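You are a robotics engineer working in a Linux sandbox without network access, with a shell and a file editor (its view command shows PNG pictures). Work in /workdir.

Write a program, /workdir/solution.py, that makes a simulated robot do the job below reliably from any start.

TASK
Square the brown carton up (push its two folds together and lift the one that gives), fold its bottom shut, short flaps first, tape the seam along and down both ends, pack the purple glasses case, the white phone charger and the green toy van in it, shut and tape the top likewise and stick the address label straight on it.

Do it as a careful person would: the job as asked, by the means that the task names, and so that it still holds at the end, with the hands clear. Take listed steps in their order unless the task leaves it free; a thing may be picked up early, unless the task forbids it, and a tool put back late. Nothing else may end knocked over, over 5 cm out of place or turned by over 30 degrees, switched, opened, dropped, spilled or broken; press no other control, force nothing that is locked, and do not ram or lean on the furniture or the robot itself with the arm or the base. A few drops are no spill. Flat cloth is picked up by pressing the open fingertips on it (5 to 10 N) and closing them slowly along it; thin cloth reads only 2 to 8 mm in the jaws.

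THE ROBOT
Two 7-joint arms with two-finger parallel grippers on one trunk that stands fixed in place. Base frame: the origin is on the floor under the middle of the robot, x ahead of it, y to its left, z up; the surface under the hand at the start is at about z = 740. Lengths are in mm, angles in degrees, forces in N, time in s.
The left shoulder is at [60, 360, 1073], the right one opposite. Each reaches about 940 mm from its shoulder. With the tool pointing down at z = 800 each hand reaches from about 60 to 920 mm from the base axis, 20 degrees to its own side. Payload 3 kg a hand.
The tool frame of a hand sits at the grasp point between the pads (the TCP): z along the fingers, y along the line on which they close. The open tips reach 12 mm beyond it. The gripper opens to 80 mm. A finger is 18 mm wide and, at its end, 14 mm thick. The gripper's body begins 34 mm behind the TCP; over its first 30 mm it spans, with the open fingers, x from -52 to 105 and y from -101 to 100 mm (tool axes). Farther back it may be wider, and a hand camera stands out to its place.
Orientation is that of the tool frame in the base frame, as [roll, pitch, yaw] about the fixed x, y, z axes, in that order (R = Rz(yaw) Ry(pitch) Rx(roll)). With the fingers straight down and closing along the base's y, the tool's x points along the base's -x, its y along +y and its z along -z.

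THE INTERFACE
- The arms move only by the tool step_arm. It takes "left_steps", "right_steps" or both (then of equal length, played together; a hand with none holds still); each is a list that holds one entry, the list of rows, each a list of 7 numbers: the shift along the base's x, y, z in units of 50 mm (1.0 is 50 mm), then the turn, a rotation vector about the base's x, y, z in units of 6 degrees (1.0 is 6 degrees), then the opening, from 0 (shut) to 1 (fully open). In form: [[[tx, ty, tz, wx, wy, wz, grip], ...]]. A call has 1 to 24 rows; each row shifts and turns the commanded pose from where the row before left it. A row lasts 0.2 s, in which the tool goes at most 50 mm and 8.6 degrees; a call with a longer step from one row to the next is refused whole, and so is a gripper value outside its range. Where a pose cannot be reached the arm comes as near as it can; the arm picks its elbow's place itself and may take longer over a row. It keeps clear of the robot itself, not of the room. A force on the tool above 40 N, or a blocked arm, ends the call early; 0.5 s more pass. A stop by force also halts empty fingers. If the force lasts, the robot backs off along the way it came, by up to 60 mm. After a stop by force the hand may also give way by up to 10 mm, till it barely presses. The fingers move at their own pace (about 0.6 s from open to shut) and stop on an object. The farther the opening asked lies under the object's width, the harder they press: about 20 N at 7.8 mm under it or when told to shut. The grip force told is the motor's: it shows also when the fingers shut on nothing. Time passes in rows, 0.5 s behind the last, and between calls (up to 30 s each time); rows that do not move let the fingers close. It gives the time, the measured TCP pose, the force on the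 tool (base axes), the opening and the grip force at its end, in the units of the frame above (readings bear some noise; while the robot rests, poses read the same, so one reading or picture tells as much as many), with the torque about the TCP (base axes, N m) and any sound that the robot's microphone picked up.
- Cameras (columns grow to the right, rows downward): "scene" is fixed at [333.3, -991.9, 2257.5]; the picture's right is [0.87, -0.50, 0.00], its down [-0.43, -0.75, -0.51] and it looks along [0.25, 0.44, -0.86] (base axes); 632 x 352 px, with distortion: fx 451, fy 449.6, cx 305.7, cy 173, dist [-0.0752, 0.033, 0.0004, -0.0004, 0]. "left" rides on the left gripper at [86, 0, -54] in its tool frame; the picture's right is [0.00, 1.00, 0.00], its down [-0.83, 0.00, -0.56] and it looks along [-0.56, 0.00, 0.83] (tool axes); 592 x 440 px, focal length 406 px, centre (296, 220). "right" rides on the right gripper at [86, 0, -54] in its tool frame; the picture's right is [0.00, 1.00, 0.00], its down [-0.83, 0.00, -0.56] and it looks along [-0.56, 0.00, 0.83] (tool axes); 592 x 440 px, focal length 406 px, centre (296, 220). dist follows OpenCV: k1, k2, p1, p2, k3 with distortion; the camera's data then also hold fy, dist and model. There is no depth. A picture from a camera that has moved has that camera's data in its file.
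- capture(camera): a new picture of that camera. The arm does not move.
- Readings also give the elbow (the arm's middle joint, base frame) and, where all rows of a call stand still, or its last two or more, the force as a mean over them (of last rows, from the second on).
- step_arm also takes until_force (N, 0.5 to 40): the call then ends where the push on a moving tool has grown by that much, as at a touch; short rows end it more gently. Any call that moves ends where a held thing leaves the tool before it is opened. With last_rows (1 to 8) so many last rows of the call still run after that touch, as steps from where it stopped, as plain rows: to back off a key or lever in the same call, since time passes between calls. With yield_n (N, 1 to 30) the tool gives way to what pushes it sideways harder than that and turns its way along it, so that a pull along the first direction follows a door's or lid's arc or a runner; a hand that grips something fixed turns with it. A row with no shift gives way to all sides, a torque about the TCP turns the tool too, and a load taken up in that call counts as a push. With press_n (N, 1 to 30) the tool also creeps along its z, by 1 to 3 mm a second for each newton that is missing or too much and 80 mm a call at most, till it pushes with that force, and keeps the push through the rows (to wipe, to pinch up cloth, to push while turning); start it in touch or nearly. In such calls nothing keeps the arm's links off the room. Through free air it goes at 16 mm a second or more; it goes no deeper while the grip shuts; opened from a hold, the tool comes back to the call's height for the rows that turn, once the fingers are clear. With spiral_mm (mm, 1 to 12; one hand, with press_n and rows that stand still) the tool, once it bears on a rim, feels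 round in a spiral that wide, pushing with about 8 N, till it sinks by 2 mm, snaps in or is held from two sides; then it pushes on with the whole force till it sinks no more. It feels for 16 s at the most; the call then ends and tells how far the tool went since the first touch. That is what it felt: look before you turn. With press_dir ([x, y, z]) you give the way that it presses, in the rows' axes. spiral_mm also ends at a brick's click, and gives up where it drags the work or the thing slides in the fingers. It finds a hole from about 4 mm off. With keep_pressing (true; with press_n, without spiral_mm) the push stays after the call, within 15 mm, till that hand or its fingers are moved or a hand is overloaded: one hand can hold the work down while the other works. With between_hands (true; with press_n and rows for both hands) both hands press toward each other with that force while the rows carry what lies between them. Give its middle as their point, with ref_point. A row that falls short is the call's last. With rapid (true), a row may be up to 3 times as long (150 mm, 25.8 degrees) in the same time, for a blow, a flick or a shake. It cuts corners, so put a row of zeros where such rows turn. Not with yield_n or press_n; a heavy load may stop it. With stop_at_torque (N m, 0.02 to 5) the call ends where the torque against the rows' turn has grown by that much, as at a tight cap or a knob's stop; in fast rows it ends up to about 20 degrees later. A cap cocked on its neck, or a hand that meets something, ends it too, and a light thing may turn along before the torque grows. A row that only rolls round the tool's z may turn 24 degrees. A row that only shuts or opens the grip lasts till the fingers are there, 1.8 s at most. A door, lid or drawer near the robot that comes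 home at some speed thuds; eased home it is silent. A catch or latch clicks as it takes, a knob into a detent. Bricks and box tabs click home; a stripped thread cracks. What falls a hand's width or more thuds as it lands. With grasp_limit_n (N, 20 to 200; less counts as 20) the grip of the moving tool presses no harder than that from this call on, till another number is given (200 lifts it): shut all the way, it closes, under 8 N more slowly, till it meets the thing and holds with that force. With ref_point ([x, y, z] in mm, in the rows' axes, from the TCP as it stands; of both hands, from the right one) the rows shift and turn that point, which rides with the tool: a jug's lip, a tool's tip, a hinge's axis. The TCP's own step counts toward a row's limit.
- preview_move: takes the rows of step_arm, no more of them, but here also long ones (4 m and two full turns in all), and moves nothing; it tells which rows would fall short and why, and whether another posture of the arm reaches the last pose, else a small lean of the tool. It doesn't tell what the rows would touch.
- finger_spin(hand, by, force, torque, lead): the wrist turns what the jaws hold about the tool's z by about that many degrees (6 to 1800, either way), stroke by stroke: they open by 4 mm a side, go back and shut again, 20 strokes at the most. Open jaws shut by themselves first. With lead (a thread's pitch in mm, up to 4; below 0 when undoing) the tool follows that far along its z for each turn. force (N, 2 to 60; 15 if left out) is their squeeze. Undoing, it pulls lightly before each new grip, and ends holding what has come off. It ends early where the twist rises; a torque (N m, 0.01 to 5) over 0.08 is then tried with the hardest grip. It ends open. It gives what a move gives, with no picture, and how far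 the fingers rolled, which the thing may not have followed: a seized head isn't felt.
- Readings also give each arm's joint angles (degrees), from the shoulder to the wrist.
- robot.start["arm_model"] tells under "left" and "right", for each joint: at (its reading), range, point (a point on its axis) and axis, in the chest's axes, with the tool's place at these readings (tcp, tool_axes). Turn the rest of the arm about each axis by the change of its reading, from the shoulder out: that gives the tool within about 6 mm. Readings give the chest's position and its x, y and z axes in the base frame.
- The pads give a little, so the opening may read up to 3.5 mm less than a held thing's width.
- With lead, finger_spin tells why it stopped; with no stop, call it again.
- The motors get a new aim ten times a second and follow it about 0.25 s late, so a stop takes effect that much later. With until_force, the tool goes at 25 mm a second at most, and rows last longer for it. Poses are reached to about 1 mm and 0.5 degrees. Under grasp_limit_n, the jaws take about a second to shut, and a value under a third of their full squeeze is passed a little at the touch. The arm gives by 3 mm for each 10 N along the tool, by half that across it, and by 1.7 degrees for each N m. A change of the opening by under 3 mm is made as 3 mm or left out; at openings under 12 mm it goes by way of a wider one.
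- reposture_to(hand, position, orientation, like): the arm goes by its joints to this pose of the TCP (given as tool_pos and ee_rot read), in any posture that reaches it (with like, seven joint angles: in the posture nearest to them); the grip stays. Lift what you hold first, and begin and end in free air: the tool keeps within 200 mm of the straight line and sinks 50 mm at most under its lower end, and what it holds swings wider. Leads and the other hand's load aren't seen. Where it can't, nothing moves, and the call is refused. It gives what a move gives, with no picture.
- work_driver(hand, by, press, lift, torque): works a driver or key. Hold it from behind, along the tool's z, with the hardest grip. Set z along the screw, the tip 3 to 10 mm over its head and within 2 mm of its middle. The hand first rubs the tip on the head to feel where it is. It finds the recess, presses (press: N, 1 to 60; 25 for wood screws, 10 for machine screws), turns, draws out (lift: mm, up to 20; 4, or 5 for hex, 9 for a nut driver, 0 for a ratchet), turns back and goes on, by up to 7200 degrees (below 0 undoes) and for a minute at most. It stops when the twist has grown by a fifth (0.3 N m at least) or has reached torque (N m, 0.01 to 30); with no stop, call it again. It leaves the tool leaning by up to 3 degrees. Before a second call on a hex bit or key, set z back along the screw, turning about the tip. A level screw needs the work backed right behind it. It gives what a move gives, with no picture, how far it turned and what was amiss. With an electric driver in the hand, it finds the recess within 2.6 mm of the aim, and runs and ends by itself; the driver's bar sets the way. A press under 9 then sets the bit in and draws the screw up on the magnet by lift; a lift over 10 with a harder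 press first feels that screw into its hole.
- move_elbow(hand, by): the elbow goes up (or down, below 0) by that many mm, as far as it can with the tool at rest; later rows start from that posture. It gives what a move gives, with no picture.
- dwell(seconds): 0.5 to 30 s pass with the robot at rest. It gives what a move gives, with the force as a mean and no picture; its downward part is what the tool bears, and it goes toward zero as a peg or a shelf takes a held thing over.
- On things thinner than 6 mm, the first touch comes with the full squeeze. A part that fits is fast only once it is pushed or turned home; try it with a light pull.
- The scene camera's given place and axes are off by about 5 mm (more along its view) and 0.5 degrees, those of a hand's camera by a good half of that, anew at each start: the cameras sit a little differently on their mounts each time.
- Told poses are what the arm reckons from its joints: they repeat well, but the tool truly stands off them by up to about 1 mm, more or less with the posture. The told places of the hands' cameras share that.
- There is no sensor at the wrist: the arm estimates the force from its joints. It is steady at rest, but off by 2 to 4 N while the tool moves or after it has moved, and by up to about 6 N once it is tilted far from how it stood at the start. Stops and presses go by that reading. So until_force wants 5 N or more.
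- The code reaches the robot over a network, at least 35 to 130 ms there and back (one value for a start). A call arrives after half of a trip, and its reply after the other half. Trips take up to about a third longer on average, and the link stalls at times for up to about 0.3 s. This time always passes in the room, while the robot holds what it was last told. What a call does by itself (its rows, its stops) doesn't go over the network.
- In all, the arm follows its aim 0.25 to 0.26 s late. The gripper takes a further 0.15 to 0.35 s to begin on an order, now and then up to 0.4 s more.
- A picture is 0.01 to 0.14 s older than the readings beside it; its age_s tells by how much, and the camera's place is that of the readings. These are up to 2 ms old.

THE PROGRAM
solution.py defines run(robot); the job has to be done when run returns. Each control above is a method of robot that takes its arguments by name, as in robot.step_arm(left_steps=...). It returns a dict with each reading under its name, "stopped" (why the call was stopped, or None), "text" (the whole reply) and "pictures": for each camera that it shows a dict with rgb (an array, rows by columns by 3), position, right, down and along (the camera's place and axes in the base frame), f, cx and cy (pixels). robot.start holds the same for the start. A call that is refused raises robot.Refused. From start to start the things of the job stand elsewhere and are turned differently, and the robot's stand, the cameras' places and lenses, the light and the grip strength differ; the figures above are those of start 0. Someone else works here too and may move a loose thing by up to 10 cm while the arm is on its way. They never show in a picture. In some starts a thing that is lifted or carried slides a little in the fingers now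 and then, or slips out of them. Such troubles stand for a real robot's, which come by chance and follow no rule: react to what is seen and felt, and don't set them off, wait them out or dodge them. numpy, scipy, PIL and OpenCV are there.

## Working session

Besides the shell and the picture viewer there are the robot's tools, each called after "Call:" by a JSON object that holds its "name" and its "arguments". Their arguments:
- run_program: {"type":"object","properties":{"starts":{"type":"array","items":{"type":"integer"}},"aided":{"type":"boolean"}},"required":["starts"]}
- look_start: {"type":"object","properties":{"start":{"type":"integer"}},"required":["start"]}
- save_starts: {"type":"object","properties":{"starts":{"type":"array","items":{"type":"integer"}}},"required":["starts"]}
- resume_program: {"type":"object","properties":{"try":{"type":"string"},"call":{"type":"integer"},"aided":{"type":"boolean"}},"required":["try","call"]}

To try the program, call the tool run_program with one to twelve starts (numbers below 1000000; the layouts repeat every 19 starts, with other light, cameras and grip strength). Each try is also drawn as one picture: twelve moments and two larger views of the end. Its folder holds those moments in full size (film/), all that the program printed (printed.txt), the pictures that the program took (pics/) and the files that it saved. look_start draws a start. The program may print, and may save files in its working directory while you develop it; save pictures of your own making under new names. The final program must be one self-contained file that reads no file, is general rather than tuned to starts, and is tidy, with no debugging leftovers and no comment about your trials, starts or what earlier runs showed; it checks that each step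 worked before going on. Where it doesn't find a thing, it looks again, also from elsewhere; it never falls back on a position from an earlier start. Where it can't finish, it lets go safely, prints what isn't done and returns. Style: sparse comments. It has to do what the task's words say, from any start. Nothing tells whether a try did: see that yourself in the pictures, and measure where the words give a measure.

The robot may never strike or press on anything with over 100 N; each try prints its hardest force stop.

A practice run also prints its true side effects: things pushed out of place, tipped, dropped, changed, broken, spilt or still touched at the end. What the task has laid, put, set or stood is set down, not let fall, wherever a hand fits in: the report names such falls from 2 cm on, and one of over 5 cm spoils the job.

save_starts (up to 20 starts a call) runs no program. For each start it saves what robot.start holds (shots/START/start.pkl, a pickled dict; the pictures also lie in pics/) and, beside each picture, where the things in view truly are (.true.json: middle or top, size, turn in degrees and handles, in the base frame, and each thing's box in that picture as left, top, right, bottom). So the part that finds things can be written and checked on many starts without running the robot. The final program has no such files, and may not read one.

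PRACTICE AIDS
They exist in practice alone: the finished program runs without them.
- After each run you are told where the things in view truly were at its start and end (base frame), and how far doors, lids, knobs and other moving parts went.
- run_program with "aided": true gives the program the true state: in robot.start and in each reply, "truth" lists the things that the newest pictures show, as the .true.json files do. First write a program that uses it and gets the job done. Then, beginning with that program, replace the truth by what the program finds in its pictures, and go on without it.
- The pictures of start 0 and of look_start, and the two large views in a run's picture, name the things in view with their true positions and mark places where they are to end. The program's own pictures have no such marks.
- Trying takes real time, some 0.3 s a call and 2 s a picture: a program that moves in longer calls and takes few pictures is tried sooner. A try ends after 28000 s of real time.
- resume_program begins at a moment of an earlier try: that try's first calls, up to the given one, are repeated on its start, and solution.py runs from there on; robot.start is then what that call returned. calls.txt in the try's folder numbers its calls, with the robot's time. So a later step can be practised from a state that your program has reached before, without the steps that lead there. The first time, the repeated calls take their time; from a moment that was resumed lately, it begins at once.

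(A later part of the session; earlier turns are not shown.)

```bash
cd /workdir && dev/lg 047_start127 pack_charger,pack_van,pack_case | cut -c1-230; grep -h "leant" runs/047_*/log.txt | cut -c1-330
```

```text
# 047_start127
== pack_charger
160 t348 look_from:42 L 757,293,898 F0,-1,-1 g80 |btf-45 ftf-44 @624,-130,742 bf0 
   see charger 0.95 [735.5 287.6  10.7] true ([743.0, 290.0, 754.0], -79.0, 0) 0.0s
162 t349 pick:146 L 758,292,823 F1,-1,0 g68 |btf-45 ftf-44 @624,-130,843 tf0 
163 t352 take:109 L 735,288,766 F1,-1,-1 g68 |btf-45 ftf-44 @624,-130,843 tf0 
164 t354 take:110 L 735,288,767 F1,-1,-1 g45 |btf-45 ftf-44 @624,-130,843 tf0 
165 t356 take:114 L 756,291,817 F-1,0,-1 g45 |btf-45 ftf-44 @624,-130,843 tf0 
166 t357 pack:571 L 755,291,987 F0,-1,-1 g45 |btf-45 ftf-44 @624,-130,843 tf0 
167 t359 look_from:42 R 594,-410,1166 F0,1,-2 g80 |btf-45 ftf-44 @624,-130,843 tf0 
   see carton 0.95 [ 625.8 -126.3    1.   -46.   -46.8   -1.1   -0.2] true |btf-45 ftf-44 @624,-130,843 tf0 0.1s
169 t362 pack:580 L 625,-132,986 F-1,0,-1 g45 |btf-45 ftf-44 @624,-130,742 bf0 
170 t365 pack:585 L 626,-133,816 F-1,0,-3 g45 |btf-45 ftf-44 @624,-130,742 bf0 
171 t367 pack:586 L 602,-133,794 F0,-1,-1 g45 |btf-45 ftf-44 @624,-130,742 bf0 
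172 t368 lower:100 L 602,-133,785 F-1,-1,-1 g45 |btf-45 ftf-44 @624,-130,742 bf0 
173 t369 lower:101 L 603,-133,775 F0,-1,0 g45 |btf-45 ftf-44 @624,-130,742 bf0 TOUCH
174 t371 release:129 L 607,-124,794 F-1,-1,-1 g68 |btf-45 ftf-44 @624,-129,742 bf0 
175 t373 pack:593 L 640,-134,816 F-1,0,-1 g0 |btf-45 ftf-44 @624,-129,742 bf0 
176 t376 pack:594 L 639,-134,777 F0,0,1 g0 |btf-45 ftf-44 @624,-129,742 bf0 
177 t379 pack:595 L 626,-134,785 F0,0,-1 g60 |btf-45 ftf-44 @624,-129,742 bf0 
178 t382 pack:596 L 626,-134,1014 F0,0,-2 g80 |btf-45 ftf-44 @624,-129,742 bf0 
== done pack_charger call 180 real 03:08:39 site [ 640. -130.    0.] edge 536
== pack_van
181 t385 look_from:42 L 651,244,904 F0,-1,0 g80 |btf-45 ftf-44 @624,-130,746 bl-88 
   see toy van 0.96 [631.8 232.  209.2] true ([632.0, 232.0, 759.0], -151.0, 0) 0.0s
183 t386 pick:146 L 652,243,827 F1,-1,0 g60 |btf-45 ftf-44 @624,-130,746 bl-88 
184 t389 take:109 L 632,231,772 F0,-1,0 g60 |btf-45 ftf-44 @624,-130,746 bl-88 
185 t392 take:110 L 632,231,772 F0,-1,1 g35 |btf-45 ftf-44 @624,-130,746 bl-88 
186 t393 take:114 L 651,242,823 F-1,0,-2 g35 |btf-45 ftf-44 @624,-130,746 bl-88 
187 t394 pack:571 L 651,242,984 F0,0,-2 g35 |btf-45 ftf-44 @624,-129,843 tf0 
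188 t395 look_from:42 R 596,-406,1165 F-1,0,-1 g80 |btf-45 ftf-44 @624,-129,843 tf0 
   see carton 0.94 [ 626.2 -125.6    0.8  -46.7  -45.4   -0.    -0.7] true |btf-45 ftf-44 @624,-129,843 tf0 0.1s
190 t398 pack:580 L 627,-133,985 F0,0,-2 g35 |btf-45 ftf-44 @624,-129,742 bf0 
191 t400 pack:585 L 627,-133,818 F-1,-1,0 g35 |btf-45 ftf-44 @624,-129,742 bf0 
192 t402 pack:586 L 645,-133,795 F-1,0,-1 g35 |btf-45 ftf-44 @624,-129,742 bf0 
193 t402 lower:100 L 644,-133,787 F0,0,-1 g35 |btf-45 ftf-44 @624,-129,742 bf0 
194 t404 lower:101 L 645,-133,780 F1,0,0 g35 |btf-45 ftf-44 @624,-129,742 bf0 TOUCH
195 t406 release:129 L 642,-124,800 F0,-1,-2 g60 |btf-45 ftf-44 @624,-129,742 bf0 
196 t408 pack:593 L 607,-133,815 F1,0,0 g0 |btf-45 ftf-44 @624,-129,742 bf0 
197 t410 pack:594 L 608,-133,777 F0,0,1 g0 |btf-45 ftf-44 @624,-129,742 bf0 
198 t415 pack:595 L 626,-132,785 F0,-1,-1 g60 |btf-44 ftf-44 @642,-130,742 bf-1 the left wrist leant on something, up to 19 N
199 t417 pack:596 L 626,-133,1014 F0,1,0 g80 |btf-44 ftf-44 @642,-130,742 bf-1 
== done pack_van call 201 real 03:10:30 site [ 640. -130.    0.] edge 536
== pack_case
202 t422 look_from:42 L 756,163,995 F0,-1,-1 g80 |btf-44 ftf-44 @642,-130,843 tf-1 
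203 t427 look_from:42 L 842,359,898 F0,0,1 g80 |btf-44 ftf-44 @642,-130,843 tf-1 
   see glasses case 0.91 [859.1 341.2 134.7] true ([860.0, 342.0, 758.0], 135.0, 0) 0.0s
205 t429 pick:146 L 846,355,822 F0,0,0 g75 |btf-44 ftf-44 @642,-130,843 tf-1 
206 t432 take:109 L 862,338,766 F1,0,1 g75 |btf-44 ftf-44 @642,-130,843 tf-1 
207 t434 take:110 L 863,338,766 F0,0,1 g54 |btf-44 ftf-44 @642,-130,843 tf-1 
208 t435 take:114 L 848,353,817 F-1,-1,-2 g54 |btf-44 ftf-44 @642,-130,843 tf-1 
209 t436 pack:571 L 848,354,982 F1,0,-2 g54 |btf-44 ftf-44 @642,-130,843 tf-1 
210 t438 look_from:42 R 596,-405,1164 F-2,1,-3 g80 |btf-44 ftf-44 @642,-130,843 tf-1 
   see carton 0.88 [ 645.5 -125.6   -0.1  -41.2  -46.9    0.5   -2.6] true |btf-44 ftf-44 @642,-130,843 tf-1 0.1s
212 t443 pack:580 L 699,75,982 F1,-1,-3 g54 |btf-44 ftf-44 @642,-130,843 tf-1 
213 t447 pack:580 L 644,-130,982 F0,0,-3 g54 |btf-44 ftf-44 @642,-130,742 bf-1 
214 t449 pack:585 L 643,-131,811 F-1,0,-1 g54 |btf-44 ftf-44 @642,-130,742 bf-1 
215 t450 pack:586 L 644,-131,788 F0,0,-1 g54 |btf-44 ftf-44 @642,-130,742 bf-1 
216 t451 lower:100 L 644,-131,780 F0,-1,-2 g54 |btf-44 ftf-44 @642,-130,742 bf-1 
217 t453 lower:101 L 644,-131,770 F2,-1,-1 g54 |btf-44 ftf-44 @642,-130,742 bf-1 TOUCH
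218 t455 release:129 L 644,-122,790 F0,-2,-1 g65 |btf-44 ftf-44 @644,-128,742 bf-1 
219 t457 pack:596 L 644,-132,1014 F0,0,0 g80 |btf-44 ftf-44 @644,-128,742 bf-1 
== done pack_case call 221 real 03:12:51 site [ 640. -130.    0.] edge 536
200 t417 lower:101 L 659,-139,777 F-1,0,2 g35 |btf-44 ftf-45 @640,-132,742 bf0 the left forearm leant on something, up to 4 N stopped in row 4 (left hand): the force on the tool changed by as much as was asked; the commanded pose
204 t428 pack:595 L 641,-138,784 F1,0,2 g60 |btf-44 ftf-45 @660,-132,742 bf-1 the left wrist leant on something, up to 23 N
204 t436 pack:595 L 643,-138,784 F0,-1,-2 g60 |btf-44 ftf-44 @660,-130,742 bf0 the left wrist leant on something, up to 10 N
198 t415 pack:595 L 626,-132,785 F-0,-1,-1 g60 |btf-44 ftf-44 @642,-130,742 bf-1 the left wrist leant on something, up to 19 N
205 t435 lower:101 L 663,-202,780 F0,2,-2 g35 |btf-45 ftf-44 @642,-201,742 bf1 the left forearm leant on something, up to 5 N stopped in row 4 (left hand): the force on the tool changed by as much as was asked; the commanded pose
209 t446 pack:595 L 645,-202,784 F1,1,-1 g60 |btf-45 ftf-44 @661,-201,742 bf-1 the left forearm leant on something, up to 7 N
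```

```bash
cd /workdir && ls runs/047_start127 | head -80 | tr '\n' ' '; cat dev/kin.py | head -80; cat dev/fake.py | head -120
```

```text
calls.txt film film.png log.txt pics printed.txt solution.py st_clear_table.pkl st_erect.pkl st_fold_bottom.pkl st_fold_top.pkl st_pack_case.pkl st_pack_charger.pkl st_pack_van.pkl st_peel_label.pkl st_spread_top.pkl st_stick_label.pkl st_survey.pkl st_tape_bottom.pkl st_tape_top.pkl st_turn_over.pkl v002l.json v002l.png v003r.json v003r.png v004s.json v004s.png v006l.json v006l.png v015s.json v015s.png v018r.json v018r.png v024l.json v024l.png v025r.json v025r.png v032r.json v032r.png v034r.json v034r.png v040l.json v040l.png v041r.json v041r.png v049l.json v049l.png v050r.json v050r.png v060s.json v060s.png v062l.json v062l.png v063r.json v063r.png v093s.json v093s.png v095l.json v095l.png v096r.json v096r.png v100r.json v100r.png v130l.json v130l.png v131r.json v131r.png v133l.json v133l.png v134r.json v134r.png v135s.json v135s.png v137l.json v137l.png v138r.json v138r.png v148s.json v148s.png v151l.json class Arm:
    """Kinematics from robot.start['arm_model']."""
    def __init__(s,start,h):
        m=start['arm_model'][h]
        C=A(start['chest axes']).T; c=A(start['chest position'])
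        s.at=A(m['at']); s.lo,s.hi=A(m['range']).T
        s.pt=A(m['point'])@C.T+c; s.ax=np.array([unit(a) for a in A(m['axis'])@C.T])
        s.tcp=C@A(m['tcp'])+c; s.R0=Rot.from_matrix(C@A(m['tool_axes']).T).as_matrix()
    def fk(s,q,full=False):
        R=np.eye(3); t=np.zeros(3); P=[]; W=[]
        Rs=Rot.from_rotvec(s.ax*np.radians(q-s.at)[:,None]).as_matrix()
        for p,a,Ri in zip(s.pt,s.ax,Rs):
            P.append(R@p+t); W.append(R@a)
            t=t+R@(p-Ri@p); R=R@Ri
        p=R@s.tcp+t; R=R@s.R0
        return (p,R,np.array(P),np.array(W)) if full else (p,R)
    def ik(s,p,R,q0,it=60,center=0.0):
        q=A(q0).copy()
        for i in range(it):
            pp,RR,P,W=s.fk(q,True)
            e=np.r_[(p-pp)/300,Rot.from_matrix(R@RR.T).as_rotvec()]
            err=np.linalg.norm(e)
            if err<1e-3 and (center==0 or i>it//2): break
            J=np.vstack([np.cross(W,pp-P).T/300,W.T])
            free=np.ones(7)
            for _ in range(3):
                Jf=J*free; Ji=Jf.T@np.linalg.inv(Jf@Jf.T+1e-3*np.eye(6))
                dq=np.degrees(Ji@(e*min(1,.4/max(err,1e-9))))
                if center and i<it*.7:
                    u=(q-(s.lo+s.hi)/2)/((s.hi-s.lo)/2)
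                    dq+=(np.eye(7)-Ji@Jf)@(-center*u**5*free)
                bad=((q+dq<s.lo)|(q+dq>s.hi))&(free>0)
                if not bad.any(): break
                free[bad]=0
            q=np.clip(q+dq,s.lo,s.hi)
        return q,err*300
    def margin(s,q): return np.minimum(q-s.lo,s.hi-q).min()
import sys,pickle,json,glob,time,traceback
from scipy.spatial import cKDTree
for f in('p1_base','p2_vision','p3_plan','p4_job'): exec(compile(open(f'/workdir/src/{f}.py').read(),f,'exec'))
log=lambda *a:0
A=vec; Rot=Rotation
exec(open('/workdir/dev/kin.py').read())
exec(open('/workdir/dev/lay.py').read().split("if __name__")[0])
exec('NAMES'+open('/workdir/dev/t_vis.py').read().split("NAMES",1)[1].split("def err")[0])
np.set_printoptions(precision=0,suppress=True,linewidth=200)
S9=things(9); GUNS={7:None}
class Fake:
    class Refused(Exception): pass
    def __init__(s,n,ik):
        s.start=pickle.load(open(f'/workdir/shots/{n}/start.pkl','rb')); s.arm={h:Arm(s.start,h) for h in HANDS}; s.ik=ik
        s.q={h:s.arm[h].at for h in HANDS}; s.t=0; s.calls=0; s.pics=0; s.g={h:80 for h in HANDS}; s.msg={}
        s.P={h:(vec(s.start[h+'_tool_pos']),Rot.from_euler('xyz',s.start[h+'_ee_rot'],degrees=True).as_matrix()) for h in HANDS}
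    def note(s,kind,v,txt):
        fr=sys._getframe(2)
        while isinstance(fr.f_locals.get('self'),Arms): fr=fr.f_back
        k=(s.stage,f'{fr.f_code.co_name}:{fr.f_lineno}',kind)
        if k not in s.msg or v<s.msg[k][0]: s.msg[k]=(v,txt)
    def reposture_to(s,hand,position,orientation,like):
        s.P[hand]=vec(position),Rot.from_euler('xyz',orientation,degrees=True).as_matrix(); s.q[hand]=s.arm[hand].ik(*s.P[hand],like)[0]; return s.read()
    def step_arm(s,**k):
        s.calls+=1; rows={h:k[h+'_steps'][0] for h in HANDS if h+'_steps' in k}; n=len(list(rows.values())[0]); assert all(len(r)==n for r in rows.values()) and n<=24
        s.t+=.6
        for i in range(n):
            dt=.2
            for h,r in rows.items():
                r=vec(r[i]); assert np.linalg.norm(r[:3])<=1 and np.linalg.norm(r[3:6])<=1.43
                if 'until_force' in k: dt=max(dt,np.linalg.norm(r[:3])*2)
                p,R=s.P[h]; p=p+50*r[:3]; R=Rot.from_rotvec(np.radians(6*r[3:6])).as_matrix()@R; s.P[h]=p,R; s.g[h]=80*r[6]
                if s.ik:
                    s.q[h],e=s.arm[h].ik(p,R,s.q[h],it=10,center=6)
                    if e>2: s.q[h],e=s.arm[h].ik(p,R,s.q[h],it=30)
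                    if e>2: s.note(h+' ik',-e,f'{p} q{s.q[h]}')
                rl=reach_left(h,p,R)
                if rl<2.5: s.note(h+' reach',rl,f'{p}')
            H={h:hand_points(*s.P[h],s.g[h]) for h in HANDS}
            if np.linalg.norm(s.P['left'][0]-s.P['right'][0])<400:
                d=cKDTree(H['left']).query(H['right'])[0].min()
                if d<32: s.note('hands',d,f"{s.P['left'][0]} {s.P['right'][0]}")
            for h in rows:
                if H[h][:,2].min()<741: s.note(h+' table',H[h][:,2].min()-740,'')
                for name,q in s.job.others().items():
                    if name=='tape gun' and ('right' in s.job.loads or 'tape' in s.stage and h=='right'): continue
                    if h=='left' and ('pack' in s.stage or 'room' in s.stage) and name!='label' or name=='label' and 'label' in s.stage: continue
                    c=clearance(H[h],{name:q})
                    if c<6: s.note(h+' '+name,c,f'{s.P[h][0]}')
            s.t+=dt
        return s.read()
    def read(s):
        o={'stopped':None,'text':'heard snap rip','clock':s.t}
        for h in HANDS: o.update({h+'_tool_pos':s.P[h][0],h+'_ee_rot':Rot.from_matrix(s.P[h][1]).as_euler('xyz',degrees=True),h+'_finger_gap':s.g[h],h+'_ft_force':[0,SIDE[h]*10*(abs(s.P[h][0][1]-s.job.site[1])<103 if s.job.site is not None else 0),0]})
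        return o
LEFT=json.load(open('/workdir/dev/left.json'))
GUNPOS=json.load(open('/workdir/dev/guns.json'))
def play(n,ik=True):
    T=things(n); r=Fake(n,ik); job=r.job=Job(r)
    if 'red tape gun' not in T and str(n) in GUNPOS: T['red tape gun']=dict(centre=GUNPOS[str(n)][:2]+[769],yaw=GUNPOS[str(n)][2])
    c=tpose(T,LYING)
    if 'red tape gun' not in T: T['red tape gun']=dict(centre=at(c,769)+vec(14+(c[2]+90)*-1,-326,0),yaw=5)
    edge=590 if n==14 else 541
    class V:
        def redness(s,p): return 0
        def table(s): return vec([edge,-800],[edge,LEFT[n]],[1200,-800],[1200,LEFT[n]])
    def view(h): r.pics+=1; return V()
    job.view=view; job.holds=lambda h,w:True
    def find(shape,views,among=()):
        if shape.name not in job.pose: job.pose[shape.name]=tpose(T,shape)
        for it,e in zip(ITEMS,(-1,1,0)):
            if shape is it.shape and job.arms.p('left')[2]>LOW_RIM+FLAP+85 and 'pack' in r.stage and abs(job.arms.p('left')[1]-job.site[1])<30: job.pose[shape.name]=job.site+vec(88*e,0,0)
        job.pose[shape.name]=job.pose[shape.name].copy(); return True
    job.find=find; out=[]
    for it,e in zip(ITEMS,(-1,1,0)): it.shape.fit=lambda v,q,e=e:(.8,job.site+vec(88*e,0,0))
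    for name,step in job.steps():
        r.stage=name; t0=r.t; before={k:v.copy() for k,v in job.pose.items()}
        try: step()
        except Trouble as why: print('  TROUBLE',name,why); break
        out.append(round(r.t-t0))
        if name=='make room': print('  parked',{k:v for k,v in job.pose.items() if not np.allclose(v,before[k])})
        if name=='open the carton': print('  carton',before['carton'],'->',job.pose['carton'],'site',job.site)
    print('  times',out,round(r.t),'calls',r.calls,'pics',r.pics)
    for k,(v,t) in r.msg.items(): print('  ',*k,'%.0f'%v,t)
for n in sys.argv[1:]:
    if n!='noik': print('layout',n); play(int(n),'noik' not in sys.argv)
```

```bash
cd /workdir && ls runs/047_start114/v28*r.png runs/047_start128/v3[2367]*r.png; cat dev/mm.py; python3 dev/mm.py 2 1 '047_start114/v281r' '047_start128/v330r' '047_start128/v370r' '047_start114/v263r'; head -c 1500 runs/047_start127/calls.txt
```

```text
runs/047_start114/v281r.png
runs/047_start128/v330r.png
runs/047_start128/v370r.png
runs/047_start128/v379r.png
import sys,glob,os
from PIL import Image,ImageDraw
# usage: mm.py cols scale glob...
os.path.exists("/workdir/pics/m.png") and os.remove("/workdir/pics/m.png")
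cols=int(sys.argv[1]); sc=float(sys.argv[2]); fs=[]
for n in sys.argv[3:]: fs+=sorted(glob.glob(f'/workdir/runs/{n}.png'))
ims=[Image.open(f).convert('RGB') for f in fs]
w=int(max(i.width for i in ims)*sc); h=int(max(i.height for i in ims)*sc)
M=Image.new('RGB',(w*cols,h*((len(ims)+cols-1)//cols)))
for j,(f,im) in enumerate(zip(fs,ims)):
    im=im.resize((int(im.width*sc),int(im.height*sc)),Image.LANCZOS); ImageDraw.Draw(im).text((3,3),f[14:-4].replace('start',''),fill=(255,255,0))
    M.paste(im,(w*(j%cols),h*(j//cols)))
M.save('/workdir/pics/m.png'); print(len(ims),M.size)
4 (1184, 880)
1 2.2 s step_arm
2 2.2 s capture
3 2.4 s capture
4 4.5 s capture
5 9.5 s step_arm
6 9.6 s capture
7 11.2 s step_arm
8 14.1 s step_arm
9 16.3 s step_arm
10 17.6 s step_arm
11 22.0 s step_arm
12 23.0 s step_arm
13 24.5 s step_arm
14 26.7 s step_arm
15 26.7 s capture
16 32.4 s step_arm
17 34.4 s step_arm
18 34.4 s capture
19 36.4 s step_arm
20 38.0 s step_arm
21 40.9 s step_arm
22 42.7 s step_arm
23 46.0 s step_arm
24 46.1 s capture
25 46.2 s capture
26 47.9 s step_arm
27 50.1 s step_arm
28 51.4 s step_arm
29 54.4 s step_arm
30 58.0 s step_arm
31 61.9 s step_arm
32 62.0 s capture
33 63.2 s step_arm
34 63.3 s capture
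35 65.4 s step_arm
36 66.9 s step_arm
37 68.1 s step_arm
38 69.8 s step_arm
39 73.2 s step_arm
40 73.2 s capture
41 73.3 s capture
42 75.0 s step_arm
43 77.2 s step_arm
44 79.1 s step_arm
45 83.3 s step_arm
46 88.6 s step_arm
47 92.8 s step_arm
48 94.7 s step_arm
49 94.8 s capture
50 94.8 s capture
51 100.3 s step_arm
52 101.9 s step_arm
53 104.2 s step_arm
54 108.4 s step_arm
55 110.3 s step_arm
56 111.1 s step_arm
57 112.6 s step_arm
58 116.0 s step_arm
59 119.1 s reposture_to
60 119.1 s capture
61 121.1 s step_arm
62 121.2 s capture
63 121.2 s capture
64 123.2 s step_arm
65 124.4 s step_arm
66 126.8 s step_arm
67 132.3 s step_arm
68 137.6 s step_arm
69 139.7 s step_arm
70 140.8 s step_arm
71 144.6 s step_arm
72 148.6 s step_arm
73 152.4 s step_arm
74 158.1 s step_arm
75 159.5 s step_arm
76 160.6 s step_arm
77 164.4 s step_arm
78 168.3 s step_arm
79 172.1 s step_ar
```

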